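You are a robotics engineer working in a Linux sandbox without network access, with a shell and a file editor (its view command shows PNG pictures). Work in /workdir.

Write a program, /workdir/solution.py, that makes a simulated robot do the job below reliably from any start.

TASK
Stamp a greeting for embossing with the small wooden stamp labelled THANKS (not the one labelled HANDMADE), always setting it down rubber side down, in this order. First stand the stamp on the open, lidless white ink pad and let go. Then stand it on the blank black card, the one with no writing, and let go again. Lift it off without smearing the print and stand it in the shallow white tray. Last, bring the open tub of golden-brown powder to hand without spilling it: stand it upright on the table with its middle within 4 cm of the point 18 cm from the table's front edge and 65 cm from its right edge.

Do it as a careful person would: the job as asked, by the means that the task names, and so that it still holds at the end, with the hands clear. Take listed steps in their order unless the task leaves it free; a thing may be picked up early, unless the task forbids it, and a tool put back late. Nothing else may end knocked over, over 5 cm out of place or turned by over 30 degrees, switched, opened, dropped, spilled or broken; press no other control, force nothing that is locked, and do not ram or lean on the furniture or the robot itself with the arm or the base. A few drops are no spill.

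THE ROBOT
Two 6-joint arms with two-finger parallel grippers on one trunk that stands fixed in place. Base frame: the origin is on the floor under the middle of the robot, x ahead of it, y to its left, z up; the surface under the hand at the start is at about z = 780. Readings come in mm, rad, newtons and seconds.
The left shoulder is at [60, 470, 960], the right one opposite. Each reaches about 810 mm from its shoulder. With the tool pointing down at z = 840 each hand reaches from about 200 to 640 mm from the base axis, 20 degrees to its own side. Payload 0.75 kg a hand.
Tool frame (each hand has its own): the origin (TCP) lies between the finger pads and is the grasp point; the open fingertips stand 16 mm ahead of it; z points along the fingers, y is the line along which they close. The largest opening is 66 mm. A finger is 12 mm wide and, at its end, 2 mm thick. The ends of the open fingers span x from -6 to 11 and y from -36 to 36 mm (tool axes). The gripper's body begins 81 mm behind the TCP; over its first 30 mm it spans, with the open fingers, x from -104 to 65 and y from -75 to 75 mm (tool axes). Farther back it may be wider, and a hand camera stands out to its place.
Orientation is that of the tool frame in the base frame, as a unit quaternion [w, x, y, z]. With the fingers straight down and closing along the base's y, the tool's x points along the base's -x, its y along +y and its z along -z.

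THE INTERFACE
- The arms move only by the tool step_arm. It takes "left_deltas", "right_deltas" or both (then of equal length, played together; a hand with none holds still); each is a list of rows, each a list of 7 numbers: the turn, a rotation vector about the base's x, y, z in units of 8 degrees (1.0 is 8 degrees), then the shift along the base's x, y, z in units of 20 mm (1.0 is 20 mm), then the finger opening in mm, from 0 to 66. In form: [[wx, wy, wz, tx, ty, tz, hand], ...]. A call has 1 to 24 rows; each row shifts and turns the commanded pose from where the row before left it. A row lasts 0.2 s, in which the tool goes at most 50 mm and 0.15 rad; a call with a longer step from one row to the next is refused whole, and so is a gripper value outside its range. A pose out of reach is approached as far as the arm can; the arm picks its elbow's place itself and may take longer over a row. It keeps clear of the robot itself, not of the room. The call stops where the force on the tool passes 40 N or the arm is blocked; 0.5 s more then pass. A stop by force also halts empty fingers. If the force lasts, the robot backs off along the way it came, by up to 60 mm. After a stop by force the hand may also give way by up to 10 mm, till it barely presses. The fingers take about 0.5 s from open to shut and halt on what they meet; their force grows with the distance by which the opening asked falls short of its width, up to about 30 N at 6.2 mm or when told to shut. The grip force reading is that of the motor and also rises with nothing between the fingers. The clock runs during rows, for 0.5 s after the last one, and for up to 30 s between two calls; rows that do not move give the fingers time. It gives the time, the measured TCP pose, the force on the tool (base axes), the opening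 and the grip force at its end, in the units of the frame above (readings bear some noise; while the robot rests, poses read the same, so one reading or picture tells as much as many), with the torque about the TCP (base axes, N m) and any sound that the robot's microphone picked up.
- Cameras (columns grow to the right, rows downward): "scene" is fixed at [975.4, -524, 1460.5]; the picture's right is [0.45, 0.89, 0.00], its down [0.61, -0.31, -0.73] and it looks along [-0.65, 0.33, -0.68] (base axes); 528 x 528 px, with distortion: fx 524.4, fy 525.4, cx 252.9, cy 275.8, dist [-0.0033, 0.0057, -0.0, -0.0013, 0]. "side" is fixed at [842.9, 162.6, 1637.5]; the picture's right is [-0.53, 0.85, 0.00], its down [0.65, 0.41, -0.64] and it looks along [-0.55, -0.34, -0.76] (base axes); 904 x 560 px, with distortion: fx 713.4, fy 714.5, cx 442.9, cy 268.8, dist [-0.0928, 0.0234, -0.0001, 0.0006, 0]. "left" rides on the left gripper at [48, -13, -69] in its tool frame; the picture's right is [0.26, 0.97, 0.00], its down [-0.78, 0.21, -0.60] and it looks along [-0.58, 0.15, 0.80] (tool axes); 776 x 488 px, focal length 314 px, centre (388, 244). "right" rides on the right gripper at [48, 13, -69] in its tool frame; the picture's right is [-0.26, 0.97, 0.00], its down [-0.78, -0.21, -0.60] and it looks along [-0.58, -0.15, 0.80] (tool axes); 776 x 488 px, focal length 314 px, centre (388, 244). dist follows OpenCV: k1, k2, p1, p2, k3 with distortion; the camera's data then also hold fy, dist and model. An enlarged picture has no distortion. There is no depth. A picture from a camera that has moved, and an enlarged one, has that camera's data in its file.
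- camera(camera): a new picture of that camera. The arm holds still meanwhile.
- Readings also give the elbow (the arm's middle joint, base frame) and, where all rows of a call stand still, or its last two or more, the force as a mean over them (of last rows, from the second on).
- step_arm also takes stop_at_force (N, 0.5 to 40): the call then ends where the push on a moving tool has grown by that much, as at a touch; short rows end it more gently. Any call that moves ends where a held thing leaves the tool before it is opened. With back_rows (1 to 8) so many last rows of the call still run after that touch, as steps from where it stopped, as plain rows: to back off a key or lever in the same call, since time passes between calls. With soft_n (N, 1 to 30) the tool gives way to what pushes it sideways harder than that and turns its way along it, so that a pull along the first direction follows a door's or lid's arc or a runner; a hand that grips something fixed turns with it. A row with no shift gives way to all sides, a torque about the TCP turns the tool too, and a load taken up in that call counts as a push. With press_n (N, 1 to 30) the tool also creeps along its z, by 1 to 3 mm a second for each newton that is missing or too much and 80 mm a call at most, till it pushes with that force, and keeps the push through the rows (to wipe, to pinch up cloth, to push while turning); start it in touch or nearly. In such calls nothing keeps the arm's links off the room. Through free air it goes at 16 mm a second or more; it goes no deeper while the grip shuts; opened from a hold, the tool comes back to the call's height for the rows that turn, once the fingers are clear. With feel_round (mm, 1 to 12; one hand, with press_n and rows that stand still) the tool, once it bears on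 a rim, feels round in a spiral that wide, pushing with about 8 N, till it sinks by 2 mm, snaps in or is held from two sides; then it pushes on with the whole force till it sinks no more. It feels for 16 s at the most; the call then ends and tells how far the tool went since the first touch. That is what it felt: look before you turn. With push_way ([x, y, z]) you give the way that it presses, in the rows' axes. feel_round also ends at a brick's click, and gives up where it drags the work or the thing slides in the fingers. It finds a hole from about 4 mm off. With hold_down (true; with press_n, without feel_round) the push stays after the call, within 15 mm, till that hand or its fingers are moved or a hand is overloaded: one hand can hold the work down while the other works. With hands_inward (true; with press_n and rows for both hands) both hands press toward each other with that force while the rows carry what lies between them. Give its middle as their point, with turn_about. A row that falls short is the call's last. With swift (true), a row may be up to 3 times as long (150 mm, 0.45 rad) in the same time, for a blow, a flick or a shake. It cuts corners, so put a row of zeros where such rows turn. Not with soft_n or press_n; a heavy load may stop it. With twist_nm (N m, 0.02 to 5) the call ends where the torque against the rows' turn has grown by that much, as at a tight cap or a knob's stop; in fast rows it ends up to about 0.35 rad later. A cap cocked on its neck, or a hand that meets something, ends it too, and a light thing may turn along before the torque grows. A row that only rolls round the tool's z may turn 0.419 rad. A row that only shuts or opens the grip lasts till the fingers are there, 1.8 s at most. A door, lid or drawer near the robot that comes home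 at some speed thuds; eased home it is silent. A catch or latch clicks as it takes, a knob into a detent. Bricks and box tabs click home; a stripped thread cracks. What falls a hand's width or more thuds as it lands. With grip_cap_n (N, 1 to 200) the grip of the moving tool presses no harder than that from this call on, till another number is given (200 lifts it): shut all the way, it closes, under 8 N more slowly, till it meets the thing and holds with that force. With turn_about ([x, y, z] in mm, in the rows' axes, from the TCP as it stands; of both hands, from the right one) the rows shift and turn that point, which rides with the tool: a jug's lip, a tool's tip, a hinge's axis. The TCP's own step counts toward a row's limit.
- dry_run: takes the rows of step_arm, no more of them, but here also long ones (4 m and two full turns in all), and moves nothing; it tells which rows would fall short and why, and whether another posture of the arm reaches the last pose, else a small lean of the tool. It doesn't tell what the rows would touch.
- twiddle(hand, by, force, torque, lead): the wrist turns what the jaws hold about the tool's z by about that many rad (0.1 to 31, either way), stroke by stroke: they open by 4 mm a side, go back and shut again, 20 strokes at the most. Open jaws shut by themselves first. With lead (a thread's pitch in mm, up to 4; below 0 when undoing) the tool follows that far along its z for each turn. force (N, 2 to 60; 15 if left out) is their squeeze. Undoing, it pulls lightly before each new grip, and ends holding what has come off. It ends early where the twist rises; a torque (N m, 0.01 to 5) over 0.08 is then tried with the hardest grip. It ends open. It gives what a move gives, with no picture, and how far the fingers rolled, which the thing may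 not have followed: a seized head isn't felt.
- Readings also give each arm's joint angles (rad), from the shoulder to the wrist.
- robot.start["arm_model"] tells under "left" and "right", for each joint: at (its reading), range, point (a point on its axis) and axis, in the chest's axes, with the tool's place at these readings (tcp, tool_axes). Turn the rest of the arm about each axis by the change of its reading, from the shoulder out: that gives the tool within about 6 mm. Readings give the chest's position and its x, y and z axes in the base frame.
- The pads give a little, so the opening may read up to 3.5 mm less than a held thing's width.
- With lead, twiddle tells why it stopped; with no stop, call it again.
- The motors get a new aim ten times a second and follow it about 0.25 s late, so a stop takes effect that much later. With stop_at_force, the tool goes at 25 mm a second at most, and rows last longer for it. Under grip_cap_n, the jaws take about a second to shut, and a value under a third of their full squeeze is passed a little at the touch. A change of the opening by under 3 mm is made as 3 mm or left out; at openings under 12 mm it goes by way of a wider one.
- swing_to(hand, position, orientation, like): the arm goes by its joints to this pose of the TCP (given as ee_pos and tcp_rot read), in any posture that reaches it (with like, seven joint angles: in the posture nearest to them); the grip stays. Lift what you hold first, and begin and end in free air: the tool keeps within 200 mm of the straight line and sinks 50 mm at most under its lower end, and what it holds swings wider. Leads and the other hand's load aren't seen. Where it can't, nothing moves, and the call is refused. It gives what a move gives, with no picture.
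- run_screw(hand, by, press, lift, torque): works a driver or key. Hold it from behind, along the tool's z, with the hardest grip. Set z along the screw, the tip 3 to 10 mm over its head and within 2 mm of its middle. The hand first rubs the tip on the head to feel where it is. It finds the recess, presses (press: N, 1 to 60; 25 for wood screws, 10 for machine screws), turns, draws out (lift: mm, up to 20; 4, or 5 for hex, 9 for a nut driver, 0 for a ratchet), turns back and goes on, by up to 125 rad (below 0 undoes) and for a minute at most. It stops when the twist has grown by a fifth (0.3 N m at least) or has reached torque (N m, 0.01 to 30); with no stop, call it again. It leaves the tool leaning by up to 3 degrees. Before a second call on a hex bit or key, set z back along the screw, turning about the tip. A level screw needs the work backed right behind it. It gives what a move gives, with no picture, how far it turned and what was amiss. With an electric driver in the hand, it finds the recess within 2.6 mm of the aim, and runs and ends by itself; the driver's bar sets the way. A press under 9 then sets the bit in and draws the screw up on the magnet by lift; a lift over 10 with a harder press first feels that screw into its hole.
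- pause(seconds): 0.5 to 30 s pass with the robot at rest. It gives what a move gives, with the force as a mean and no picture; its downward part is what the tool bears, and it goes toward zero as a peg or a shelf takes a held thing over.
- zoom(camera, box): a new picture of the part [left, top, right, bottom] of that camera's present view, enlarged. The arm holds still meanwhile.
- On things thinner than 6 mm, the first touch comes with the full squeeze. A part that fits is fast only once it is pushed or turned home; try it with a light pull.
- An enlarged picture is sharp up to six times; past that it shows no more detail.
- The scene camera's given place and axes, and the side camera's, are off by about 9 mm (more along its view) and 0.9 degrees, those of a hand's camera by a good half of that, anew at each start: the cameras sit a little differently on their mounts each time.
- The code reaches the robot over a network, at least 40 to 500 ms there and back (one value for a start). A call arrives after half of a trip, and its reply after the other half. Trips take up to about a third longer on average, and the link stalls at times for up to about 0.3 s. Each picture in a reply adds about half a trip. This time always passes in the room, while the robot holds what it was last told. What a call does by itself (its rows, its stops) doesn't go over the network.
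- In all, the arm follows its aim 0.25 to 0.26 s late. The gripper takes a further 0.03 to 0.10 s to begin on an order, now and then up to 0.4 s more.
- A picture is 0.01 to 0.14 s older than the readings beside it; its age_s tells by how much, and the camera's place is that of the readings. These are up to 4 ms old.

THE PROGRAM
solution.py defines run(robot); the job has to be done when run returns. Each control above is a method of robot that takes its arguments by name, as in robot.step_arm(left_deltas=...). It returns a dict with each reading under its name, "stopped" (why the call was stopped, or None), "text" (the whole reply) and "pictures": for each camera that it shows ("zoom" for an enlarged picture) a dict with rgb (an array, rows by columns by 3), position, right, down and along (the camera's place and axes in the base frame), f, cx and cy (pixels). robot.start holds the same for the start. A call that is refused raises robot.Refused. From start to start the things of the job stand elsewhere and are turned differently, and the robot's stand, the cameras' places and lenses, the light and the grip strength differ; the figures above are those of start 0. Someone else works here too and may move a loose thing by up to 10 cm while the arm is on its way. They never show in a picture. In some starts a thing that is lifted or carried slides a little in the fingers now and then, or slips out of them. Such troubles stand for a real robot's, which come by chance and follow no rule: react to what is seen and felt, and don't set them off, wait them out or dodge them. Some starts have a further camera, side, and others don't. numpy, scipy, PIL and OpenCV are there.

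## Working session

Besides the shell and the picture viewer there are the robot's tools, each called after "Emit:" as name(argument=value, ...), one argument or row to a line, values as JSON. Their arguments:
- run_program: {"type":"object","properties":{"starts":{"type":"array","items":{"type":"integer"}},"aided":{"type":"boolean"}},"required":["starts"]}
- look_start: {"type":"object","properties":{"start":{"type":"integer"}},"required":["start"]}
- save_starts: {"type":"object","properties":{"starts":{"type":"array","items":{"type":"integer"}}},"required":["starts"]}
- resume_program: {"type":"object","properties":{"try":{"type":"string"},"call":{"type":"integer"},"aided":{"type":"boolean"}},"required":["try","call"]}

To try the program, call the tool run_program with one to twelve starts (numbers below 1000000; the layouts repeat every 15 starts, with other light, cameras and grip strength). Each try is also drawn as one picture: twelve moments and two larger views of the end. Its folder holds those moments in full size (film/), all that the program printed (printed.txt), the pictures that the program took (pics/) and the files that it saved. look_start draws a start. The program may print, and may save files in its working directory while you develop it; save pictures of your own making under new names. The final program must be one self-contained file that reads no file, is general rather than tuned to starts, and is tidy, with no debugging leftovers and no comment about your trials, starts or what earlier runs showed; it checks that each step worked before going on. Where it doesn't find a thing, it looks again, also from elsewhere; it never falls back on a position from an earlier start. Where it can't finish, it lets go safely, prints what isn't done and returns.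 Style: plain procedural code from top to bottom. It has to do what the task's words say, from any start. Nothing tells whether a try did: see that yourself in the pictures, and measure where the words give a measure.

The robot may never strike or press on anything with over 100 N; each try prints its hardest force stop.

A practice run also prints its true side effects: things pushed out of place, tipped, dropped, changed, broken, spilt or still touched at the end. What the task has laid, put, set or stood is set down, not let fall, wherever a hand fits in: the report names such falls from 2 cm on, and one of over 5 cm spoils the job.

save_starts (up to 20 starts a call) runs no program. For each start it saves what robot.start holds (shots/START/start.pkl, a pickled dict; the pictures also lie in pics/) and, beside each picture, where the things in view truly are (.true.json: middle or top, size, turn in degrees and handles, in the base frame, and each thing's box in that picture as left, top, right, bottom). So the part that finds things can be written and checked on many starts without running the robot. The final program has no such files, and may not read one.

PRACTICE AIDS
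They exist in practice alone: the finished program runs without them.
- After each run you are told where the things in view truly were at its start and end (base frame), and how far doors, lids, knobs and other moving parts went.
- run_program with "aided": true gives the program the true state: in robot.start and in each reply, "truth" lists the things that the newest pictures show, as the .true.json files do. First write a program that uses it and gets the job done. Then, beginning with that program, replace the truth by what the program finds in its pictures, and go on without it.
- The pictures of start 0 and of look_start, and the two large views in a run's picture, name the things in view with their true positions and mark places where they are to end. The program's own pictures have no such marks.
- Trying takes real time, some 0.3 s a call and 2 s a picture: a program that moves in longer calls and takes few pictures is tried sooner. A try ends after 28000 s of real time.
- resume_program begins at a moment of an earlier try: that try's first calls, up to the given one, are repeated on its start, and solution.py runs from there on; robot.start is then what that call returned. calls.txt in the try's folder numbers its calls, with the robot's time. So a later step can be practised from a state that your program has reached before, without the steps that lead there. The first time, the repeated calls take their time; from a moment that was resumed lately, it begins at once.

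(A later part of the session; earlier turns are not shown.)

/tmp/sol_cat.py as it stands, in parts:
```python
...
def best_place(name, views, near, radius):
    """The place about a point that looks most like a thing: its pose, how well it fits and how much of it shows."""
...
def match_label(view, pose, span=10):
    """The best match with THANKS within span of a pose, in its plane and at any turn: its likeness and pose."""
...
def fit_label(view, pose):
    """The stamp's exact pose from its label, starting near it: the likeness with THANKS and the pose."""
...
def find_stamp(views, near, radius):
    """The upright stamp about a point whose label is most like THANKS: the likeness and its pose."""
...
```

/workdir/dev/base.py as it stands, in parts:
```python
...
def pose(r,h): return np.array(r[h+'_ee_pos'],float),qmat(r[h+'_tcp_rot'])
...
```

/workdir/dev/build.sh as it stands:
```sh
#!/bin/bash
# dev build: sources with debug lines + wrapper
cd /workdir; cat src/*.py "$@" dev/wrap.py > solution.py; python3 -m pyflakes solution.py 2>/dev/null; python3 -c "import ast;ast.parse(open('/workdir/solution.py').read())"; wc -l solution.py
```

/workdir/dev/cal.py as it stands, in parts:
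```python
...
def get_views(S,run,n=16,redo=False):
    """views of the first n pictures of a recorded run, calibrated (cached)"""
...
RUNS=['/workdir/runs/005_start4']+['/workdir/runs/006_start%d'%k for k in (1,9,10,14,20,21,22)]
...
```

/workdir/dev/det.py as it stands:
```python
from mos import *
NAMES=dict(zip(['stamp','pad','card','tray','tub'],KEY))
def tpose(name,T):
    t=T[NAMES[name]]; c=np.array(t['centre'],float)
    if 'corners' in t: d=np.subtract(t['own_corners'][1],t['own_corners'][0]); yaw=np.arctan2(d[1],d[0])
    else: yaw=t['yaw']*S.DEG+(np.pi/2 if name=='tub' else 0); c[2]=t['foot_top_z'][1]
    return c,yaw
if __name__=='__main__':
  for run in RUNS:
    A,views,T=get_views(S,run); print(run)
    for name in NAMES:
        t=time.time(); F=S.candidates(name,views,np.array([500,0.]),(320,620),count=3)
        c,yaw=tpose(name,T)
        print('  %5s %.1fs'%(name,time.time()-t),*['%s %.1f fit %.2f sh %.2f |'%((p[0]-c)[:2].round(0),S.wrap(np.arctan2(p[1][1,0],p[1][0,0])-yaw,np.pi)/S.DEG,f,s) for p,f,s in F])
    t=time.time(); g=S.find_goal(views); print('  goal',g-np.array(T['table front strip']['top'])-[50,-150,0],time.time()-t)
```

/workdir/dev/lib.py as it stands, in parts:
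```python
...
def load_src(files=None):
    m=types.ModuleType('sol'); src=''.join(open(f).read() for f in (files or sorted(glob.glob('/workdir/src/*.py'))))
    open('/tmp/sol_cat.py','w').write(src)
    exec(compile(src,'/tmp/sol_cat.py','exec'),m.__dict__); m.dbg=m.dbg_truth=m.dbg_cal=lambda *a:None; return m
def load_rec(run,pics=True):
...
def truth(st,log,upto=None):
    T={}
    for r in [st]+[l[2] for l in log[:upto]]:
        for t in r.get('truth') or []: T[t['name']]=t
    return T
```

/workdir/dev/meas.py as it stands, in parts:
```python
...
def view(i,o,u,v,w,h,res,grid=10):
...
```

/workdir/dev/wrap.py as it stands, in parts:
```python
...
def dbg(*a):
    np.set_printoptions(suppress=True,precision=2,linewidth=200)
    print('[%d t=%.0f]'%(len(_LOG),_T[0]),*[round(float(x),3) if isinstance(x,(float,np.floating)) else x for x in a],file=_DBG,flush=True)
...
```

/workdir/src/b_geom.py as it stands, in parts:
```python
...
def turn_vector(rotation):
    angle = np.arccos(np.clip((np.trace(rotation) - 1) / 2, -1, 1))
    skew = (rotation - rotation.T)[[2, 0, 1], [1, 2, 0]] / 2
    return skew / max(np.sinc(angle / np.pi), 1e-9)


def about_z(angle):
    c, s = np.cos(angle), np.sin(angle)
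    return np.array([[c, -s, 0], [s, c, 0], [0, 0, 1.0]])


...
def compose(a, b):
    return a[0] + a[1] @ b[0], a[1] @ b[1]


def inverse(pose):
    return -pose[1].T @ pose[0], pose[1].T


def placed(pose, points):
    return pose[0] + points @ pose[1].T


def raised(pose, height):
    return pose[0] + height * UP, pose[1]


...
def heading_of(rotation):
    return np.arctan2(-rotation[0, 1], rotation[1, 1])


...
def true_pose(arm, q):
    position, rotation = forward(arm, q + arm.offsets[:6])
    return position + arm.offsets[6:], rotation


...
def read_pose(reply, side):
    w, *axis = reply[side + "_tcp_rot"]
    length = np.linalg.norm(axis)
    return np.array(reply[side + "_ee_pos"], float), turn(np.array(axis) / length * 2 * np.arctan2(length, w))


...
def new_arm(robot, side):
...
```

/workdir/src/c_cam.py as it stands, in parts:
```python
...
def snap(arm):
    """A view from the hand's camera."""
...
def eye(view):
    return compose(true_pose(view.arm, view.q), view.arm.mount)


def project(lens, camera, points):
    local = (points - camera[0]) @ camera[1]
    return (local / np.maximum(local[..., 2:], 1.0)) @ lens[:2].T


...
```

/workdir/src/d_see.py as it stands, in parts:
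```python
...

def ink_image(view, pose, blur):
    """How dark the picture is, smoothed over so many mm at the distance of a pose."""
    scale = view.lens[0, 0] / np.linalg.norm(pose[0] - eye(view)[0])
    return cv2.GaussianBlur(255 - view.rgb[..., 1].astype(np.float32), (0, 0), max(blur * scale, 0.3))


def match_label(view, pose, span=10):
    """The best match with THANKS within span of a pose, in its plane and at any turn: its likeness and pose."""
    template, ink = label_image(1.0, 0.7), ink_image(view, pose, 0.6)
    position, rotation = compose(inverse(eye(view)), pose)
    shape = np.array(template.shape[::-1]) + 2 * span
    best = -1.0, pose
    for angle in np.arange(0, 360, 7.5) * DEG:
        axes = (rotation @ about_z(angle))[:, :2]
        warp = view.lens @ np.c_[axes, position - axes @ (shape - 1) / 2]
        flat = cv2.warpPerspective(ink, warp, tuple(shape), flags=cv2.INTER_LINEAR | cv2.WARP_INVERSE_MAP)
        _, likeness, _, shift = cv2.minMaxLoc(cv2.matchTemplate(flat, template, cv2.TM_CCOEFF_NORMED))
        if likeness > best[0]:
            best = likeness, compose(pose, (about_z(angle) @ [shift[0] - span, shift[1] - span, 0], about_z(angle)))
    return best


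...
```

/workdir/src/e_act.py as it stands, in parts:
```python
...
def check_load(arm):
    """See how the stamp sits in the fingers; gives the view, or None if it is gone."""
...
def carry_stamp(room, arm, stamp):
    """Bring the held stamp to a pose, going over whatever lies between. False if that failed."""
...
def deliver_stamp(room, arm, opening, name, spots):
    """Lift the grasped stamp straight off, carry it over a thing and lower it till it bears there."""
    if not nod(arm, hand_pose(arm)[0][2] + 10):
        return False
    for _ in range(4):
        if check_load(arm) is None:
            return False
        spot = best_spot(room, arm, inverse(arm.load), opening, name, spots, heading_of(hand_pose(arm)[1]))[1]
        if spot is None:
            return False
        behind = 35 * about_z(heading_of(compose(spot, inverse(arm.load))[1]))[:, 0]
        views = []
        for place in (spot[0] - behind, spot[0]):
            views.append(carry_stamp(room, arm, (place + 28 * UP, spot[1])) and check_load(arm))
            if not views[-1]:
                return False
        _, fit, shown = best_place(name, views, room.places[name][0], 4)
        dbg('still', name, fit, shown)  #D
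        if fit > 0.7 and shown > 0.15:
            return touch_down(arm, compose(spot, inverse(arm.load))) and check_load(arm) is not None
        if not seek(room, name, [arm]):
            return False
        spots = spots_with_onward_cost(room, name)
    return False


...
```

View /workdir/pics/v.png

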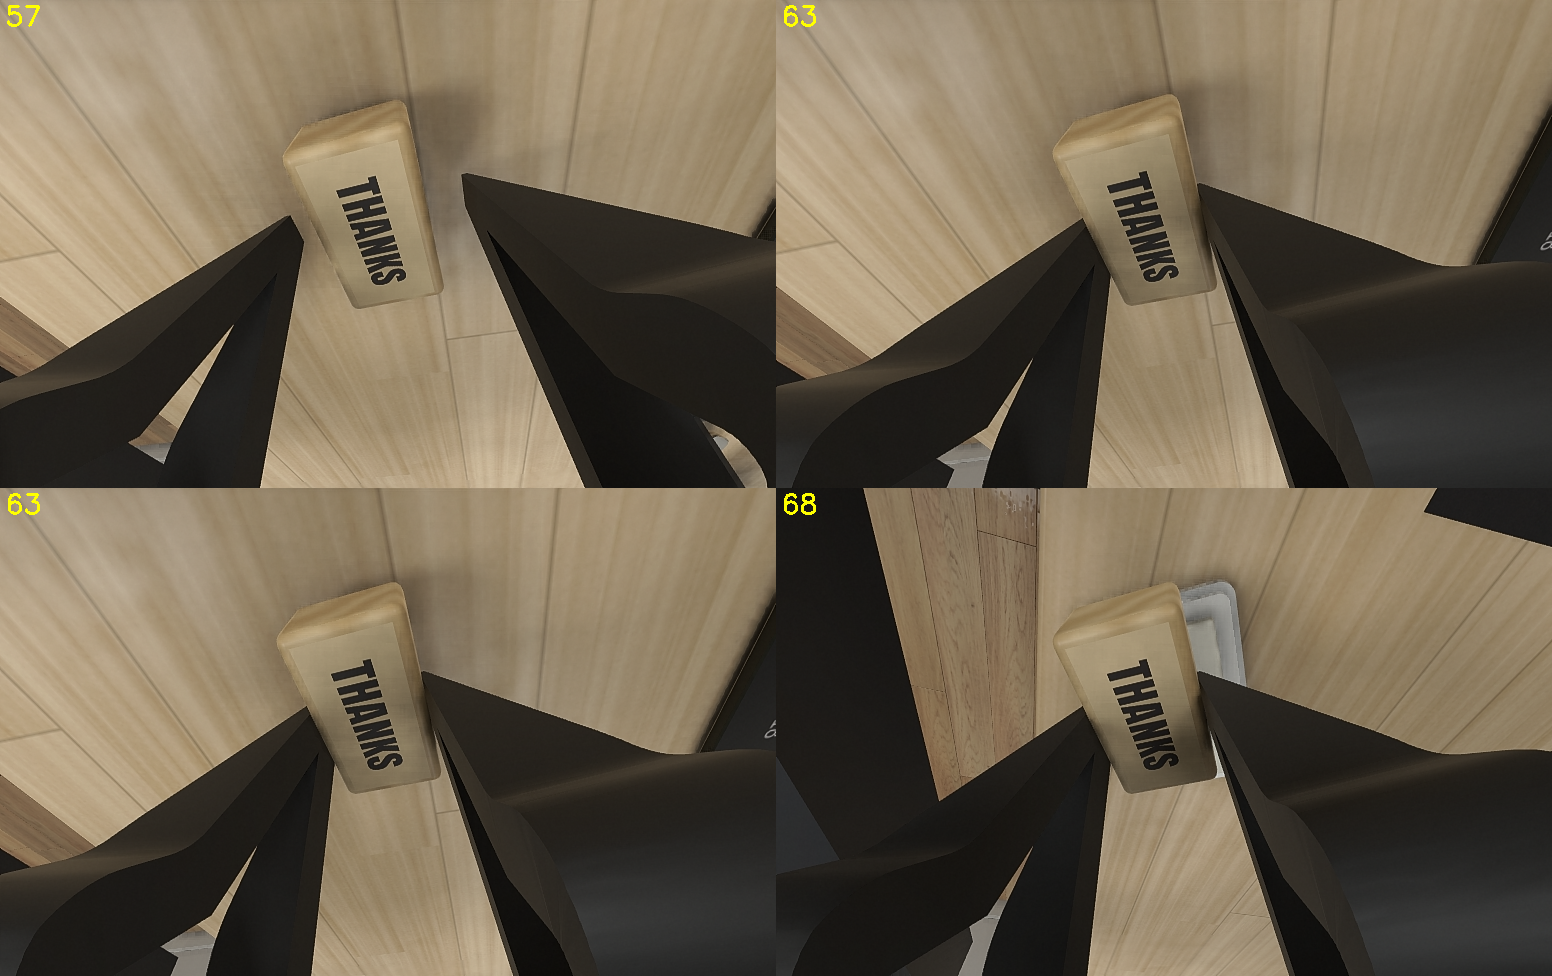

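```bash
cd /workdir && cat > dev/rep.py <<'EOF'
# helpers to rebuild views of a run with its own calibration
import sys; sys.path.insert(0,'/workdir/dev')
from lib import *
from types import SimpleNamespace as NS
def rebuild(S,run):
    run='/workdir/runs/'+run
    st,log=load_rec(run); rob=NS(start=st)
    arms={s:S.new_arm(rob,s) for s in('right','left')}
    for a,(o,m,w) in zip(arms.values(),pickle.load(open(run+'/cal.pkl','rb'))): a.offsets,a.mount,a.wood=o,m,w
    views={}
    for i,(n,k,r) in enumerate(log):
        for s,a in arms.items():
            if s+'_gripper_width' in r: a.width=r[s+'_gripper_width']
        if n=='camera':
            a=arms[k['camera']]; a.robot=NS(camera=lambda camera,r=r:r); views[i+1]=S.snap(a)
    return st,log,arms,views
EOF
cat > dev/r1.py <<'EOF'
from rep import *
S=load_src(); st,log,arms,V=rebuild(S,'008_start0'); a=arms['right']
DEG=S.DEG
def hp(v): return S.true_pose(v.arm,v.q)
t=truth(st,log,57)['thanks wood stamp']; print(t)
p=(np.array(t['centre'])+[0,0,13.],S.about_z(t['yaw']*DEG))
l,p=S.fit_label(V[57],S.match_label(V[57],p)[1]); print(l,p[0],S.heading_of(p[1])/DEG)
load=S.compose(S.inverse(hp(V[57])),p)
for i in (63,68):
    v=V[i]; e=S.compose(hp(v),load)
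    l,m=S.match_label(v,e); d=S.compose(S.inverse(e),m); print(i,'match',l,d[0],S.turn_vector(d[1])/DEG)
    for nm,s in(('m',m),('e',e)):
        l,f=S.fit_label(v,s); d=S.compose(S.inverse(e),f); print('  fit',nm,l,d[0],S.turn_vector(d[1])/DEG)
EOF
cd dev && python3 r1.py
```

```text
{'name': 'thanks wood stamp', 'centre': [398.0, -374.0, 793.0], 'size': [50.0, 28.0, 26.0], 'yaw': -87.0, 'tilt': 0, 'foot_top_z': [780.0, 806.0]}
0.9765757849625327 [ 396.46 -376.58  805.97] -87.1543830580684
63 match 0.9258155822753906 [-1. -1.  0.] [0. 0. 0.]
  fit m 0.9580830851821446 [-1.06 -0.76 -0.47] [ 0.1  -0.57 -0.05]
  fit e 0.9581069652306522 [-1.07 -0.76 -0.47] [ 0.1  -0.56 -0.05]
68 match 0.7207593321800232 [-1. -1.  0.] [0. 0. 0.]
  fit m 0.7387340095797938 [-2.31 -0.06  2.12] [-23.68 -48.13  -0.79]
  fit e 0.7386804297543239 [-2.31 -0.06  2.12] [-23.68 -48.13  -0.79]
```

```bash
cd /workdir/dev && cat >> r1.py <<'EOF'
ims=[]
for i in (57,63,68):
    v=V[i]; e=S.compose(hp(v),load)
    rows,cols=np.mgrid[:300,:560]; pts=np.stack([(cols-280)*.1,(150-rows)*.1,0*rows],-1)
    px=S.project(v.lens,S.eye(v),S.placed(e,pts)).astype(np.float32)
    ims.append(cv2.remap(v.rgb[:,:,::-1].copy(),px[...,0],px[...,1],1)); print(v.rgb.shape, v.lens[0,0], v.q)
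cv2.imwrite('/workdir/pics/v.png',np.hstack(ims))
EOF
python3 r1.py
```

```text
{'name': 'thanks wood stamp', 'centre': [398.0, -374.0, 793.0], 'size': [50.0, 28.0, 26.0], 'yaw': -87.0, 'tilt': 0, 'foot_top_z': [780.0, 806.0]}
0.9765757849625327 [ 396.46 -376.58  805.97] -87.1543830580684
63 match 0.9258155822753906 [-1. -1.  0.] [0. 0. 0.]
  fit m 0.9580830851821446 [-1.06 -0.76 -0.47] [ 0.1  -0.57 -0.05]
  fit e 0.9581069652306522 [-1.07 -0.76 -0.47] [ 0.1  -0.56 -0.05]
68 match 0.7207593321800232 [-1. -1.  0.] [0. 0. 0.]
  fit m 0.7387340095797938 [-2.31 -0.06  2.12] [-23.68 -48.13  -0.79]
  fit e 0.7386804297543239 [-2.31 -0.06  2.12] [-23.68 -48.13  -0.79]
(488, 776, 3) 313.6 [ 0.27  0.5   1.91 -0.02  0.71  1.83]
(488, 776, 3) 313.6 [ 0.27  0.48  1.91 -0.03  0.71  1.83]
(488, 776, 3) 313.6 [0.8  0.35 1.94 0.   0.83 1.89]
```

View /workdir/pics/v.png

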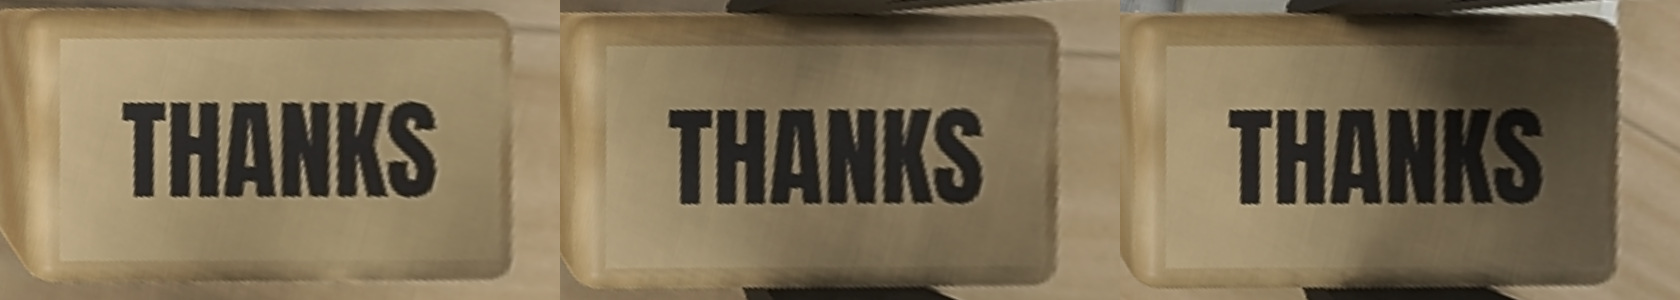

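```bash
cd /workdir && python3 - <<'EOF'
import re
p='src/d_see.py'; s=open(p).read()
old=s[s.index('def ink_image'):s.index('def match_label')]
new='''def ink_image(view, pose, blur):
    """How much darker the picture is than its surroundings, smoothed over so many mm at the distance of a pose."""
    scale = view.lens[0, 0] / np.linalg.norm(pose[0] - eye(view)[0])
    green = cv2.GaussianBlur(view.rgb[..., 1], (0, 0), 0.5)
    paper = cv2.morphologyEx(green, cv2.MORPH_CLOSE, np.ones((2 * int(5 * scale) + 1,) * 2, np.uint8))
    ink = 1 - (view.rgb[..., 1] + np.float32(4)) / (cv2.GaussianBlur(paper, (0, 0), scale) + np.float32(4))
    return cv2.GaussianBlur(ink, (0, 0), max(blur * scale, 0.3))


'''
s=s.replace(old,new); open(p,'w').write(s)
EOF
cd dev; python3 r1.py; cat cal.py det2.py
```

```text
{'name': 'thanks wood stamp', 'centre': [398.0, -374.0, 793.0], 'size': [50.0, 28.0, 26.0], 'yaw': -87.0, 'tilt': 0, 'foot_top_z': [780.0, 806.0]}
0.9900954072983641 [ 396.5  -376.5   806.07] -87.26015407317351
63 match 0.9584031701087952 [-1. -1. -0.] [0. 0. 0.]
  fit m 0.9852728196737578 [-1.34 -0.69 -0.02] [0.48 0.02 0.08]
  fit e 0.9852683652909362 [-1.34 -0.69 -0.02] [0.48 0.02 0.08]
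68 match 0.9338071942329407 [-1. -1. -0.] [0. 0. 0.]
  fit m 0.9686329857751348 [-1.25 -0.72 -0.18] [ 0.95 -0.15  0.24]
  fit e 0.96864642491836 [-1.25 -0.72 -0.18] [ 0.95 -0.15  0.24]
(488, 776, 3) 313.6 [ 0.27  0.5   1.91 -0.02  0.71  1.83]
(488, 776, 3) 313.6 [ 0.27  0.48  1.91 -0.03  0.71  1.83]
(488, 776, 3) 313.6 [0.8  0.35 1.94 0.   0.83 1.89]
import sys,time; sys.path.insert(0,'/workdir/dev')
from lib import *
def get_views(S,run,n=16,redo=False):
    """views of the first n pictures of a recorded run, calibrated (cached)"""
    rb=Replay(run); arms={s:S.new_arm(rb,s) for s in ('right','left')}
    views=[]
    for name,kw,r in rb.log:
        if name=='step_arm':
            for s in arms: arms[s].width=r[s+'_gripper_width']
        if name=='camera' and kw['camera'] in arms:
            a=arms[kw['camera']]
            a.robot=types.SimpleNamespace(camera=lambda camera,r=r:r,start=rb.start); views.append(S.snap(a))
            if len(views)==n: break
    f=run+'/cal.pkl'
    A=list(arms.values())
    if os.path.exists(f) and not redo:
        for a,(o,m,w) in zip(A,pickle.load(open(f,'rb'))): a.offsets,a.mount,a.wood=o,m,w
    else:
        t=time.time()
        for a in A:
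            own=[v for v in views if v.arm is a]; ok=S.calibrate_mount(a,own); a.wood=S.wood_colour(own); print(ok,end=' ')
        r1=S.calibrate_joints(A,views,70); r2=S.calibrate_joints(A,views,15); print(run,r1,r2,time.time()-t)
        for a in A: print('  ',a.offsets[:6]/S.DEG,a.offsets[6:],a.mount[0]-a.given_mount[0],a.wood)
        pickle.dump([(a.offsets,a.mount,a.wood) for a in A],open(f,'wb'))
    return A,views,truth(rb.start,rb.log,70)
RUNS=['/workdir/runs/005_start4']+['/workdir/runs/006_start%d'%k for k in (1,9,10,14,20,21,22)]
if __name__=='__main__':
    S=load_src()
    for run in RUNS[int(sys.argv[1])::2]: get_views(S,run,redo=True)
from det import *
def rep(p,c,yaw,per=np.pi): return '%s %.1f lean %.1f'%((p[0]-c).round(1),S.wrap(S.heading_of(p[1])-yaw,per)/S.DEG,S.lean_of(p[1])/S.DEG)
if __name__=='__main__':
  for run in RUNS:
    A,views,T=get_views(S,run); print(run)
    t=time.time(); F=S.candidates('pad',views,np.array([500,0.]),(320,620),count=3); c,yaw=tpose('pad',T)
    print('  pad %.1fs'%(time.time()-t),*['%s fit %.2f sh %.2f |'%(rep(p,c,yaw),f,s) for p,f,s in F])
    t=time.time(); l,p=S.find_stamp(views,np.array([500,0.]),(320,620),780); c,yaw=tpose('stamp',T)
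    print('  stamp %.1fs'%(time.time()-t),round(l,2),p and rep(p,c,yaw,2*np.pi),'| each',[round(S.find_stamp([v],c,30,780)[0],2) for v in views],'handmade',S.find_stamp(views,np.array(T['handmade wood stamp']['centre']),40,780)[0])
    p=S.candidates('tub',views,np.array([500,0.]),(320,620))[0][0]; c,yaw=tpose('tub',T)
    for v in views:
        if S.flatten(v,v.rgb,c-[50,50,0],2,(50,50),slant=1.3)[1].mean()>.8:
            t=time.time(); sh,q=S.fit_rim([v],p); print('  tub %.1fs'%(time.time()-t),round(sh,2),rep(q,c,yaw),np.linalg.norm(S.eye(v)[0]-c).round())
    t=time.time(); g=S.find_goal(views); print('  goal',g-np.array(T['table front strip']['top'])-[50,-150,0],time.time()-t)
```

```bash
cd /workdir/dev && cat > r2.py <<'EOF'
from cal import *
S=load_src()
for run in RUNS:
    A,views,T=get_views(S,run,n=19)
    t=T['thanks wood stamp']; c=np.array(t['centre'])+[0,0,13]; h=np.array(T['handmade wood stamp']['centre'])+[0,0,13]
    t0=time.time(); l,p=S.find_stamp(views,np.r_[S.WORK_MIDDLE,806],S.WORK_SPAN); dt=time.time()-t0
    print(run[-10:],round(l,3),p[0]-c,'%.1fs'%dt,'each',[round(x,2) for x in [S.find_stamp([v],c,20)[0] for v in views] if x>0],'hand',[round(x,2) for x in [S.find_stamp([v],h,10)[0] for v in views] if x>0])
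EOF
python3 r2.py
```

```text
005_start4 0.979 [-0.77  3.1  -2.04] 6.4s each [np.float64(0.96), np.float64(0.97), np.float64(0.98), np.float64(0.86)] hand [np.float64(0.83)]
006_start1 0.983 [-0.78 -2.21 -1.99] 7.0s each [np.float64(0.98), np.float64(0.97), np.float64(0.67), np.float64(0.98), np.float64(0.93), np.float64(0.73)] hand []
006_start9 0.984 [-2.15  0.56  0.38] 5.5s each [np.float64(0.98), np.float64(0.97), np.float64(0.98), np.float64(0.98), np.float64(0.91)] hand [np.float64(0.84)]
06_start10 0.988 [-0.19  0.71 -0.42] 7.4s each [np.float64(0.99), np.float64(0.93)] hand [np.float64(0.85), np.float64(0.82)]
06_start14 0.984 [ 5.82  5.43 -2.02] 8.7s each [np.float64(0.7), np.float64(0.93), np.float64(0.98), np.float64(0.96), np.float64(0.96)] hand [np.float64(0.83)]
06_start20 0.99 [ 1.17  1.08 -0.08] 7.1s each [np.float64(0.98), np.float64(0.97), np.float64(0.98), np.float64(0.99), np.float64(0.93)] hand [np.float64(0.8)]
06_start21 0.976 [ 5.79 -2.76  0.88] 6.2s each [np.float64(0.98)] hand [np.float64(0.86)]
06_start22 0.988 [-3.1  -2.33 -0.23] 6.2s each [np.float64(0.98), np.float64(0.99), np.float64(0.96), np.float64(0.98)] hand [np.float64(0.8)]
```

```bash
cd /workdir && python3 - <<'EOF'
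p='src/e_act.py'; s=open(p).read()
old=s[s.index("        behind = 35 *"):s.index("        dbg('still'")]
new='''        view = carry_stamp(room, arm, raised(spot, 28)) and check_load(arm)
        if not view:
            return False
        _, fit, shown = best_place(name, [view], room.places[name][0], 4)
'''
s=s.replace(old,new); open(p,'w').write(s)
EOF
dev/build.sh
```

```text
1233 solution.py
```

Emit:
run_program(
  starts=[0,4],
  aided=true,
)

```text
start 0: the program ran to its end; ended at 271 s after 184 calls; force stops 0; side effects: harm booked: smeared (blank black card, law emboss: 0.0 to 0.853); picture: runs/009_start0/film.png
truly, at the start (base frame, mm): thanks wood stamp middle [398.0, -374.0, 793.0], turned -87.0 degrees; clear ink pad middle [306.0, -257.0, 787.0], turned -61.0 degrees; blank black card middle [400.0, -120.0, 780.0], its own corners [[365.0, -81.0, 780.0], [369.0, -163.0, 780.0], [435.0, -159.0, 780.0], [431.0, -77.0, 780.0]], 100% lying open; powder catch tray middle [332.0, 49.0, 791.0], turned -5.0 degrees; champagne powder tub middle [648.0, -350.0, 807.0], turned -72.0 degrees; table front strip top [375.0, -250.0, 780.0], turned -90.0 degrees; thank you stamp middle [600.0, 19.0, 788.0], turned -90.0 degrees; left clip middle [632.0, -302.0, 822.0], turned to 62.0 degrees (shut 0.0, open 95.0); right clip middle [665.0, -400.0, 816.0], turned to 96.0 degrees (shut 0.0, open 95.0); love stamp middle [618.0, 27.0, 788.0], turned -90.0 degrees; dandelion seed stamp middle [618.0, -44.0, 788.0], turned -90.0 degrees; powder spoon middle [550.0, -635.0, 787.0], turned 82.0 degrees; big dandelion stamp middle [629.0, -31.0, 788.0], turned -90.0 degrees; second dandelion stamp middle [630.0, -12.0, 788.0], turned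 -90.0 degrees; clear stamp sheet middle [658.0, 17.0, 786.0], turned -66.0 degrees; blank cream card middle [565.0, 250.0, 780.0], its own corners [[535.0, 297.0, 780.0], [529.0, 207.0, 780.0], [595.0, 203.0, 780.0], [601.0, 292.0, 780.0]], 100% lying open
truly, at the end (base frame, mm): thanks wood stamp middle [335.0, 49.0, 797.0], turned 26.0 degrees; clear ink pad middle [306.0, -257.0, 787.0], turned -61.0 degrees; blank black card middle [392.0, -128.0, 780.0], its own corners [[352.0, -94.0, 780.0], [368.0, -175.0, 780.0], [432.0, -162.0, 780.0], [417.0, -82.0, 780.0]], 100% lying open; powder catch tray middle [332.0, 49.0, 791.0], turned -5.0 degrees; champagne powder tub middle [418.0, -401.0, 801.0], turned -71.0 degrees; table front strip top [375.0, -250.0, 780.0], turned -90.0 degrees; right clip middle [435.0, -450.0, 810.0], turned to 96.0 degrees (shut 0.0, open 95.0); left clip middle [402.0, -352.0, 816.0], turned to 62.0 degrees (shut 0.0, open 95.0); kraft gift tag middle [560.0, 365.0, 780.0], its own corners [[535.0, 391.0, 780.0], [540.0, 321.0, 780.0], [586.0, 325.0, 780.0], [581.0, 394.0, 780.0]], 100% lying open; powder spoon middle [550.0, -635.0, 787.0], turned 82.0 degrees; blank cream card middle [565.0, 250.0, 780.0], its own corners [[535.0, 297.0, 780.0], [529.0, 207.0, 780.0], [595.0, 203.0, 780.0], [601.0, 292.0, 780.0]], 100% lying open; heat tool switch middle [625.0, -754.0, 835.0], slid to 0.0 (shut 0.0, open 8.0)
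truly, parts that move: left clip turns from 0 (shut) to 95 (open) degrees: 62 at the start, 62 to 62 on the way, 62 at the end; right clip turns from 0 (shut) to 95 (open) degrees: 96 at the start, 96 to 96 on the way, 96 at the end; heat tool switch slides from 0 (shut) to 8 (open) mm: 0 at the start, 0 to 0 on the way, 0 at the end
Done.

start 4: the program ran to its end; ended at 351 s after 198 calls; force stops 0; side effects: harm booked: smeared (blank black card, law emboss: 0.0 to 0.878); harm booked: spoiled (blank black card, law emboss: 0 to 1); picture: runs/009_start4/film.png
truly, at the start (base frame, mm): thanks wood stamp middle [489.0, -222.0, 793.0], turned -13.0 degrees; clear ink pad middle [340.0, -116.0, 787.0], turned 66.0 degrees; blank black card middle [450.0, -70.0, 780.0], its own corners [[415.0, -31.0, 780.0], [419.0, -113.0, 780.0], [485.0, -109.0, 780.0], [481.0, -27.0, 780.0]], 100% lying open; powder catch tray middle [465.0, 160.0, 791.0], turned 68.0 degrees; champagne powder tub middle [689.0, -335.0, 807.0], turned 151.0 degrees; table front strip top [425.0, -200.0, 780.0], turned -90.0 degrees; right clip middle [643.0, -309.0, 816.0], turned to 96.0 degrees (shut 0.0, open 95.0); thank you stamp middle [650.0, 69.0, 788.0], turned -90.0 degrees; left clip middle [733.0, -360.0, 822.0], turned to 62.0 degrees (shut 0.0, open 95.0); powder spoon middle [600.0, -585.0, 787.0], turned 82.0 degrees; love stamp middle [668.0, 77.0, 788.0], turned -90.0 degrees; big dandelion stamp middle [679.0, 19.0, 788.0], turned -90.0 degrees; second dandelion stamp middle [680.0, 38.0, 788.0], turned -90.0 degrees; clear stamp sheet middle [708.0, 67.0, 786.0], turned -66.0 degrees; wish stamp middle [726.0, 101.0, 788.0], turned -90.0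 degrees; blank cream card middle [615.0, 300.0, 780.0], its own corners [[585.0, 347.0, 780.0], [579.0, 257.0, 780.0], [645.0, 253.0, 780.0], [651.0, 343.0, 780.0]], 100% lying open
truly, at the end (base frame, mm): thanks wood stamp middle [466.0, 164.0, 797.0], turned -81.0 degrees; clear ink pad middle [340.0, -116.0, 787.0], turned 66.0 degrees; blank black card middle [439.0, -72.0, 780.0], its own corners [[404.0, -32.0, 780.0], [408.0, -114.0, 780.0], [474.0, -111.0, 780.0], [470.0, -29.0, 780.0]], 100% lying open; powder catch tray middle [465.0, 160.0, 791.0], turned 68.0 degrees; champagne powder tub middle [469.0, -350.0, 801.0], turned 148.0 degrees; table front strip top [425.0, -200.0, 780.0], turned -90.0 degrees; right clip middle [424.0, -322.0, 810.0], turned to 96.0 degrees (shut 0.0, open 95.0); left clip middle [512.0, -377.0, 816.0], turned to 62.0 degrees (shut 0.0, open 95.0); kraft gift tag middle [610.0, 415.0, 780.0], its own corners [[585.0, 441.0, 780.0], [590.0, 371.0, 780.0], [636.0, 375.0, 780.0], [631.0, 445.0, 780.0]], 100% lying open; powder spoon middle [600.0, -585.0, 787.0], turned 82.0 degrees; white gift tag middle [610.0, 525.0, 780.0], its own corners [[590.0, 555.0, 780.0], [583.0, 485.0, 780.0], [629.0, 481.0, 780.0], [635.0, 551.0, 780.0]], 100% lying open; blank cream card middle [615.0, 300.0, 780.0], its own corners [[585.0, 347.0, 780.0], [579.0, 257.0, 780.0], [645.0, 253.0, 780.0], [651.0, 343.0, 780.0]], 100% lying open; handmade wood stamp middle [710.0, 500.0, 793.0], turned -98.0 degrees
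truly, parts that move: right clip turns from 0 (shut) to 95 (open) degrees: 96 at the start, 96 to 96 on the way, 96 at the end; left clip turns from 0 (shut) to 95 (open) degrees: 62 at the start, 62 to 62 on the way, 62 at the end; heat tool switch slides from 0 (shut) to 8 (open) mm: 0 at the start, 0 to 0 on the way, 0 at the end
Done.
```

```bash
cd /workdir && cat runs/009_start0/dbg.txt | cut -c1-200 | tail -n +9
```

```text
[42 t=59] plan pad 1.162 ('right', np.float64(-86.28837762164832), np.float64(0.0), 50.0)
[47 t=98] label 0.996 [ 397.41 -375.94  806.1 ] -87.207 0.592
[47 t=98] centre [ 0.01 -0.71 59.44] 1.092
[49 t=100] label 0.995 [ 397.08 -375.86  806.09] -87.23 0.706
[49 t=100] centre [ 1.02 -0.37 23.03] 0.007
[51 t=102] label 0.99 [ 397.25 -376.13  806.3 ] -87.168 0.589
[51 t=102] centre [1.44 1.84 0.23] 0.169
[53 t=103] label 0.992 [ 397.22 -375.9   806.03] -87.216 0.448
[53 t=103] centre [ 2.34  3.56 -1.38] 0.118
[55 t=105] label 0.99 [ 397.08 -376.11  806.25] -87.172 0.542
[55 t=105] centre [ 3.38  0.91 -2.95] 0.132
[57 t=106] label 0.988 [ 397.09 -376.02  806.13] -87.158 0.468
[57 t=106] centre [ 1.13 -1.26 -0.04] 0.247
[59 t=108] label 0.988 [ 397.18 -376.03  806.13] -87.166 0.455
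[59 t=108] centre [ 1.13 -0.93  0.3 ] 0.253
[61 t=109] label 0.99 [ 397.11 -375.78  806.18] -87.163 0.514
[61 t=109] centre [ 1.24 -0.06  0.34] 0.124
[65 t=113] closed 26.9
[65 t=113] # grasped TRUE [397.0, -374.0, 793.0] -87.0 0
[67 t=115] label 0.986 [ 400.48 -375.5   814.89] -87.325 1.335
[67 t=115] slid [-0.4  -1.17  0.05] [-0.11 -0.63  0.27] 26.9
[71 t=121] label 0.974 [ 306.92 -256.93  847.4 ] -60.932 0.46
[71 t=121] slid [ 0.06 -0.01 -0.11] [ 0.42 -0.07  0.14] 26.9
[71 t=121] still pad 0.966 0.354
[75 t=127] touch [ 1.28 -0.02  0.48] short 5.484
[77 t=128] label 0.975 [ 307.49 -258.25  820.95] -60.955 1.505
[77 t=128] slid [-0.1  -0.03  0.09] [ 0.09 -0.27 -0.06] 26.9
[77 t=128] # delivered True TRUE [307.0, -257.0, 808.0] -61.0 1
[82 t=134] label 0.995 [ 307.15 -258.7   821.02] -61.023 0.666
[82 t=134] # released TRUE [307.0, -257.0, 808.0] -61.0 0
[85 t=138] find pad 0.939 0.678 [ 304. -258.  795.] 118.0
[85 t=138] plan card 0.575 ('right', np.float64(-61.02047052976002), np.float64(0.0), 50.0)
[88 t=142] label 0.995 [ 307.12 -258.65  821.12] -61.075 0.414
[88 t=142] centre [ 2.02  0.98 58.7 ] 0.535
[90 t=144] label 0.988 [ 307.13 -258.71  821.09] -61.035 0.697
[90 t=144] centre [ 1.55  1.33 23.13] 0.116
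[92 t=146] label 0.97 [ 307.13 -258.98  820.97] -60.917 0.859
[92 t=146] centre [ 0.42 -0.22 -1.02] 0.306
[96 t=151] closed 26.9
[96 t=151] # grasped TRUE [307.0, -257.0, 808.0] -61.0 0
[98 t=153] label 0.978 [ 309.89 -257.49  830.48] -60.944 1.25
[98 t=153] slid [-0.63  0.24  0.75] [ 0.1  -0.34 -0.11] 26.9
[102 t=158] label 0.975 [ 400.36 -122.36  831.06] -76.645 0.988
[102 t=158] slid [ 0.27 -0.11 -0.37] [-0.22 -0.54 -0.08] 26.9
[102 t=158] still card 0.998 0.371
[104 t=163] MOVED blank black card [400.0, -120.0, 780.0] None [389.0, -128.0, 781.0] None
[105 t=163] touch [1.99 0.02 0.11] short 5.114
[107 t=164] label 0.975 [ 401.29 -122.81  806.11] -77.083 1.048
[107 t=164] slid [-0.02 -0.    0.  ] [-0.06 -0.12  0.01] 26.9
[107 t=164] # delivered True TRUE [401.0, -120.0, 793.0] -77.0 1
[112 t=170] label 0.996 [ 404.13 -121.36  807.95] -77.144 8.2
[112 t=170] # released TRUE [402.0, -120.0, 795.0] -77.0 8
[116 t=176] find card 0.995 0.709 [ 390.  -130.   780.4] 101.5
[116 t=176] plan tray 0.965 ('right', np.float64(-77.31040665533814), np.float64(16.0), 50.0)
[120 t=182] label 0.996 [ 404.27 -121.43  807.89] -77.07 8.039
[120 t=182] centre [ 2.26 -0.1  58.64] 0.274
[122 t=184] label 0.995 [ 404.08 -121.27  808.25] -77.13 8.125
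[122 t=184] centre [ 2.72 -0.64 22.05] 0.017
[124 t=186] label 0.983 [ 404.07 -121.77  807.93] -77.149 8.184
[124 t=186] centre [-0.49  1.35  0.43] 0.024
[126 t=188] label 0.981 [ 404.13 -121.91  808.15] -77.16 8.151
[126 t=188] centre [ 0.04  0.55 -0.83] 0.18
[130 t=192] closed 26.9
[130 t=192] # grasped TRUE [403.0, -119.0, 794.0] -77.0 2
[132 t=194] label 0.978 [ 404.38 -119.78  812.3 ] -77.033 1.802
[132 t=194] slid [-1.51 -1.49 -0.36] [1.16 0.53 0.15] 26.9
[138 t=205] label 0.985 [333.96  48.14 837.91] 25.757 0.402
[138 t=205] slid [ 0.13  0.   -0.1 ] [-0.08 -0.12  0.02] 26.9
[138 t=205] still tray 0.984 0.294
[142 t=211] touch [2.48 0.2  1.72] short 6.719
[144 t=212] label 0.984 [336.76  48.61 810.61] 25.328 0.42
[144 t=212] slid [ 0.04 -0.01 -0.05] [-0.05 -0.19 -0.  ] 26.9
[144 t=212] # delivered True TRUE [335.0, 49.0, 797.0] 26.0 0
[149 t=218] label 0.994 [336.92  48.46 810.39] 25.36 0.37
[149 t=218] # released TRUE [335.0, 49.0, 797.0] 26.0 0
[153 t=222] find tray 0.982 0.834 [334.  50. 801.] 174.5
[155 t=227] find tub 0.996 1.0 [ 650. -350.  822.] 18.0
[155 t=227] rim 0.478 [ 647.  -352.5  828. ]
[155 t=227] plan tub 0.128 ('right', (-1, 0, -1, 0.0, 0.08726646259971647), array([ 0.,  0., 42.]), np.float64(18.0))
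[158 t=234] rim 0.342 [ 647. -353.  827.]
[160 t=237] rim 0.273 [ 647.5 -353.   827. ]
[164 t=243] pinched 8.0
[165 t=243] # pinched TRUE [647.0, -351.0, 807.0] -72.0 0 62.0 96.0
[165 t=245] MOVED champagne powder tub [647.0, -351.0, 807.0] -72.0 [647.0, -351.0, 821.0] -71.0
[167 t=245] # tub stop TRUE [647.0, -351.0, 821.0] -71.0 1 62.0 96.0
[167 t=248] MOVED champagne powder tub [647.0, -351.0, 821.0] -71.0 [573.0, -367.0, 824.0] -72.0
[168 t=250] MOVED champagne powder tub [573.0, -367.0, 824.0] -72.0 [496.0, -386.0, 830.0] -72.0
[169 t=253] MOVED champagne powder tub [496.0, -386.0, 830.0] -72.0 [423.0, -400.0, 831.0] -72.0
[171 t=253] # tub stop TRUE [423.0, -400.0, 831.0] -72.0 1 62.0 96.0
[171 t=254] MOVED champagne powder tub [423.0, -400.0, 831.0] -72.0 [422.0, -400.0, 810.0] -72.0
[172 t=256] MOVED champagne powder tub [422.0, -400.0, 810.0] -72.0 [418.0, -400.0, 801.0] -71.0
[173 t=256] touch [-2.24 -0.8  -1.56] short 3.436
[174 t=258] touch [-2.15 -0.81 -1.67] short 7.329
[176 t=259] # tub delivered True TRUE [418.0, -401.0, 801.0] -71.0 0 62.0 96.0
[183 t=268] find tub 0.799 1.0 [ 417.03 -404.46  822.  ] 18.0
[183 t=268] rim 0.424 [ 417.53 -402.46  822.  ]
[184 t=271] real time 516.11 cpu 48.01
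```

```bash
cd /workdir && cat > dev/tr.py <<'EOF'
# tr.py run from to : per call hand pose and true stamp / card
import sys; from lib import *
S=load_src()
st,log=load_rec('/workdir/runs/'+sys.argv[1],pics=False)
for i in range(int(sys.argv[2]),int(sys.argv[3])):
    n,k,r=log[i-1]
    if n=='step_arm':
        side='left' if 'left_deltas' in k else 'right'; rows=np.array(k[side+'_deltas'])
        p=S.read_pose(r,side)
        print(i,'%.1f'%r['time'],side[0],len(rows),'cmd',rows[:,3:6].sum(0)*20,'g',rows[-1,6].round(1),'pos',p[0],'hd %.1f'%(S.heading_of(p[1])/S.DEG),'w',r[side+'_gripper_width'],'F',np.array(r[side+'_wrist_force']))
    else:
        T={t['name']:t for t in r.get('truth') or []}
        print(i,n,*[(nm.split()[-1],T[nm]['centre'],T[nm].get('yaw'),T[nm].get('tilt')) for nm in('thanks wood stamp','blank black card','champagne powder tub') if nm in T])
EOF
cd dev; python3 tr.py 009_start0 85 135
```

```text
85 camera ('stamp', [307.0, -257.0, 808.0], -61.0, 0) ('card', [400.0, -120.0, 780.0], None, None) ('tub', [648.0, -350.0, 807.0], -72.0, 0)
86 141.5 r 12 cmd [  2.73 -19.45 -73.42] g 66.0 pos [ 310.1 -260.5  881.3] hd -62.1 w 65.9 F [1.7 0.8 6.9]
87 142.5 r 1 cmd [0. 0. 0.] g 50.0 pos [ 309.4 -260.8  880.4] hd -62.1 w 49.9 F [3.1 3.6 4.6]
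88 camera ('stamp', [307.0, -257.0, 808.0], -61.0, 0) ('card', [400.0, -120.0, 780.0], None, None) ('tub', [648.0, -350.0, 807.0], -72.0, 0)
89 144.5 r 6 cmd [ -1.23   1.15 -38.05] g 50.0 pos [ 308.8 -260.7  844.5] hd -62.6 w 49.9 F [1.5 2.9 7.1]
90 camera ('stamp', [307.0, -257.0, 808.0], -61.0, 0) ('card', [400.0, -120.0, 780.0], None, None) ('tub', [648.0, -350.0, 807.0], -72.0, 0)
91 146.4 r 5 cmd [  0.16   0.93 -23.13] g 50.0 pos [ 309.6 -258.8  820.2] hd -62.6 w 49.9 F [2.9 2.2 6.4]
92 camera ('stamp', [307.0, -257.0, 808.0], -61.0, 0) ('card', [400.0, -120.0, 780.0], None, None) ('tub', [648.0, -350.0, 807.0], -72.0, 0)
93 147.5 r 1 cmd [3.98 1.07 5.83] g 50.0 pos [ 309.5 -259.1  820. ] hd -62.5 w 49.9 F [-2.6 -0.3 -0.3]
94 148.5 r 1 cmd [0. 0. 0.] g 32.0 pos [ 309.6 -259.1  820.1] hd -62.5 w 32.0 F [-2.9 -0.2 -0.6]
95 149.8 r 1 cmd [0. 0. 0.] g 28.0 pos [ 309.8 -259.1  820.2] hd -62.5 w 28.2 F [-2.5 -1.1 -1.5]
96 150.8 r 1 cmd [0. 0. 0.] g 0.0 pos [ 309.9 -259.1  820.3] hd -62.5 w 26.9 F [ 0.4 -0.8  0. ]
97 152.7 r 6 cmd [ 4.68  3.95 15.68] g 0.0 pos [ 312.6 -257.8  829.6] hd -62.4 w 26.9 F [ 1.   1.8 -8. ]
98 camera ('stamp', [310.0, -256.0, 817.0], -61.0, 1) ('card', [400.0, -120.0, 780.0], None, None) ('tub', [648.0, -350.0, 807.0], -72.0, 0)
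99 154.1 r 3 cmd [0.32 0.23 6.04] g 0.0 pos [ 313.8 -258.6  835.3] hd -62.8 w 26.9 F [-2.1 -2.6 -9.3]
100 156.1 r 7 cmd [ 40.77  64.9  -11.31] g 0.0 pos [ 357.8 -193.9  831.8] hd -70.6 w 26.9 F [-9.3 -9.8  2.4]
101 158.2 r 7 cmd [42.81 69.79  1.72] g 0.0 pos [ 400.8 -122.9  830.6] hd -78.4 w 26.9 F [-12.4 -14.    0. ]
102 camera ('stamp', [400.0, -120.0, 819.0], -76.0, 1) ('card', [400.0, -120.0, 780.0], None, None) ('tub', [648.0, -350.0, 807.0], -72.0, 0)
103 160.1 r 5 cmd [ -0.95   1.46 -22.4 ] g 0.0 pos [ 402.1 -118.3  811.7] hd -79.1 w 26.9 F [3.5 3.9 5.5]
104 161.3 r 3 cmd [ 5.18 -2.47 11.93] g 0.0 pos [ 402.9 -120.4  810.9] hd -79.1 w 26.9 F [ 6.1  5.8 -3.5]
105 163.1 r 6 cmd [ -5.14  -5.18 -24.03] g 0.0 pos [ 402.7 -122.4  805.6] hd -78.7 w 26.9 F [ 5.2  8.1 10.1]
106 163.9 r 1 cmd [ 3.68  4.75 14.18] g 0.0 pos [ 401.6 -122.5  805.5] hd -78.7 w 26.9 F [-3.9 -5.1 -0.6]
107 camera ('stamp', [401.0, -120.0, 793.0], -77.0, 1) ('card', [389.0, -129.0, 781.0], None, None) ('tub', [648.0, -350.0, 807.0], -72.0, 0)
108 165.2 r 1 cmd [0. 0. 0.] g 32.9 pos [ 401.7 -122.4  805.6] hd -78.4 w 33.0 F [ 2.4  2.3 -0.2]
109 166.2 r 1 cmd [0. 0. 0.] g 50.0 pos [ 401.7 -122.4  805.6] hd -78.4 w 49.9 F [ 1.8  1.4 -0.7]
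110 pause ('stamp', [402.0, -120.0, 795.0], -77.0, 8) ('card', [389.0, -129.0, 781.0], None, None) ('tub', [648.0, -350.0, 807.0], -72.0, 0)
111 169.8 r 7 cmd [ 2.45 -0.17 58.61] g 50.0 pos [ 400.5 -124.2  851. ] hd -78.6 w 49.9 F [-2.2 -1.8 -9.2]
112 camera ('stamp', [402.0, -120.0, 795.0], -77.0, 8) ('card', [389.0, -129.0, 781.0], None, None) ('tub', [648.0, -350.0, 807.0], -72.0, 0)
113 171.3 r 3 cmd [-1.45 -1.38 27.69] g 50.0 pos [ 399.9 -125.1  879.2] hd -78.6 w 49.9 F [-1.3  0.3 -8.5]
114 175.1 r 16 cmd [-6.3  16.96 32.97] g 50.0 pos [ 397.6 -104.9  930.2] hd 3.7 w 49.9 F [-16.6 -15.4  -4.4]
115 176.1 r 1 cmd [0. 0. 0.] g 66.0 pos [ 398.5 -105.   930.2] hd 3.7 w 65.9 F [-8.5 -7.2 -1.1]
116 camera ('stamp', [402.0, -120.0, 795.0], -77.0, 8) ('card', [389.0, -129.0, 781.0], None, None) ('tub', [648.0, -350.0, 807.0], -72.0, 0)
117 180.2 r 16 cmd [  0.87   7.55 -49.15] g 66.0 pos [ 399.4 -100.1  881.2] hd -78.3 w 65.9 F [-14.6 -19.2  -1. ]
118 181.4 r 3 cmd [  1.05  -4.86 -17.97] g 66.0 pos [ 399.1 -101.   867.1] hd -79.2 w 65.9 F [3.  4.4 5.8]
119 182.4 r 1 cmd [0. 0. 0.] g 50.0 pos [ 400.2 -102.7  866.3] hd -79.2 w 49.9 F [3.6 4.7 5.8]
120 camera ('stamp', [402.0, -120.0, 795.0], -77.0, 8) ('card', [389.0, -129.0, 781.0], None, None) ('tub', [648.0, -350.0, 807.0], -72.0, 0)
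121 184.5 r 6 cmd [  2.84 -10.15 -36.79] g 50.0 pos [ 403.1 -112.5  831.4] hd -78.8 w 49.9 F [2.8 5.1 4.7]
122 camera ('stamp', [402.0, -120.0, 795.0], -77.0, 8) ('card', [389.0, -129.0, 781.0], None, None) ('tub', [648.0, -350.0, 807.0], -72.0, 0)
123 186.3 r 5 cmd [  0.58  -4.61 -21.7 ] g 50.0 pos [ 401.7 -116.1  809.6] hd -78.8 w 49.9 F [2.1 3.  5.2]
124 camera ('stamp', [402.0, -120.0, 795.0], -77.0, 8) ('card', [389.0, -129.0, 781.0], None, None) ('tub', [648.0, -350.0, 807.0], -72.0, 0)
125 187.9 r 3 cmd [2.87 1.47 3.21] g 50.0 pos [ 402.7 -116.8  808.4] hd -79.0 w 49.9 F [-14.6 -16.4   1.2]
126 camera ('stamp', [402.0, -120.0, 795.0], -77.0, 8) ('card', [389.0, -129.0, 781.0], None, None) ('tub', [648.0, -350.0, 807.0], -72.0, 0)
127 189.1 r 1 cmd [-0.86  1.61  5.74] g 50.0 pos [ 402.7 -116.8  809. ] hd -79.0 w 49.9 F [-3.2 -4.9  0. ]
128 190.1 r 1 cmd [0. 0. 0.] g 32.0 pos [ 402.7 -116.7  809. ] hd -79.0 w 32.0 F [-0.1  1.5 -0.4]
129 190.9 r 1 cmd [0. 0. 0.] g 28.0 pos [ 402.7 -116.7  809. ] hd -79.0 w 28.2 F [-0.3 -0.1 -0.4]
130 191.9 r 1 cmd [0. 0. 0.] g 0.0 pos [ 402.7 -116.7  809. ] hd -79.0 w 26.9 F [0.  0.8 0.6]
131 193.7 r 6 cmd [ 3.17  3.91 18.63] g 0.0 pos [ 404.3 -115.1  813.6] hd -78.9 w 26.9 F [ 2.9  4.5 -6.4]
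132 camera ('stamp', [404.0, -118.0, 799.0], -77.0, 2) ('card', [392.0, -128.0, 780.0], None, None) ('tub', [648.0, -350.0, 807.0], -72.0, 0)
133 195.4 r 4 cmd [-0.85 -0.05 25.98] g 0.0 pos [ 405.  -114.8  838.1] hd -78.4 w 26.9 F [-0.7 -1.3 -9. ]
134 198.2 r 11 cmd [-13.47  45.57 -17.45] g 0.0 pos [394.4 -67.7 841.1] hd -44.3 w 26.9 F [-4.  -6.   2.7]
```

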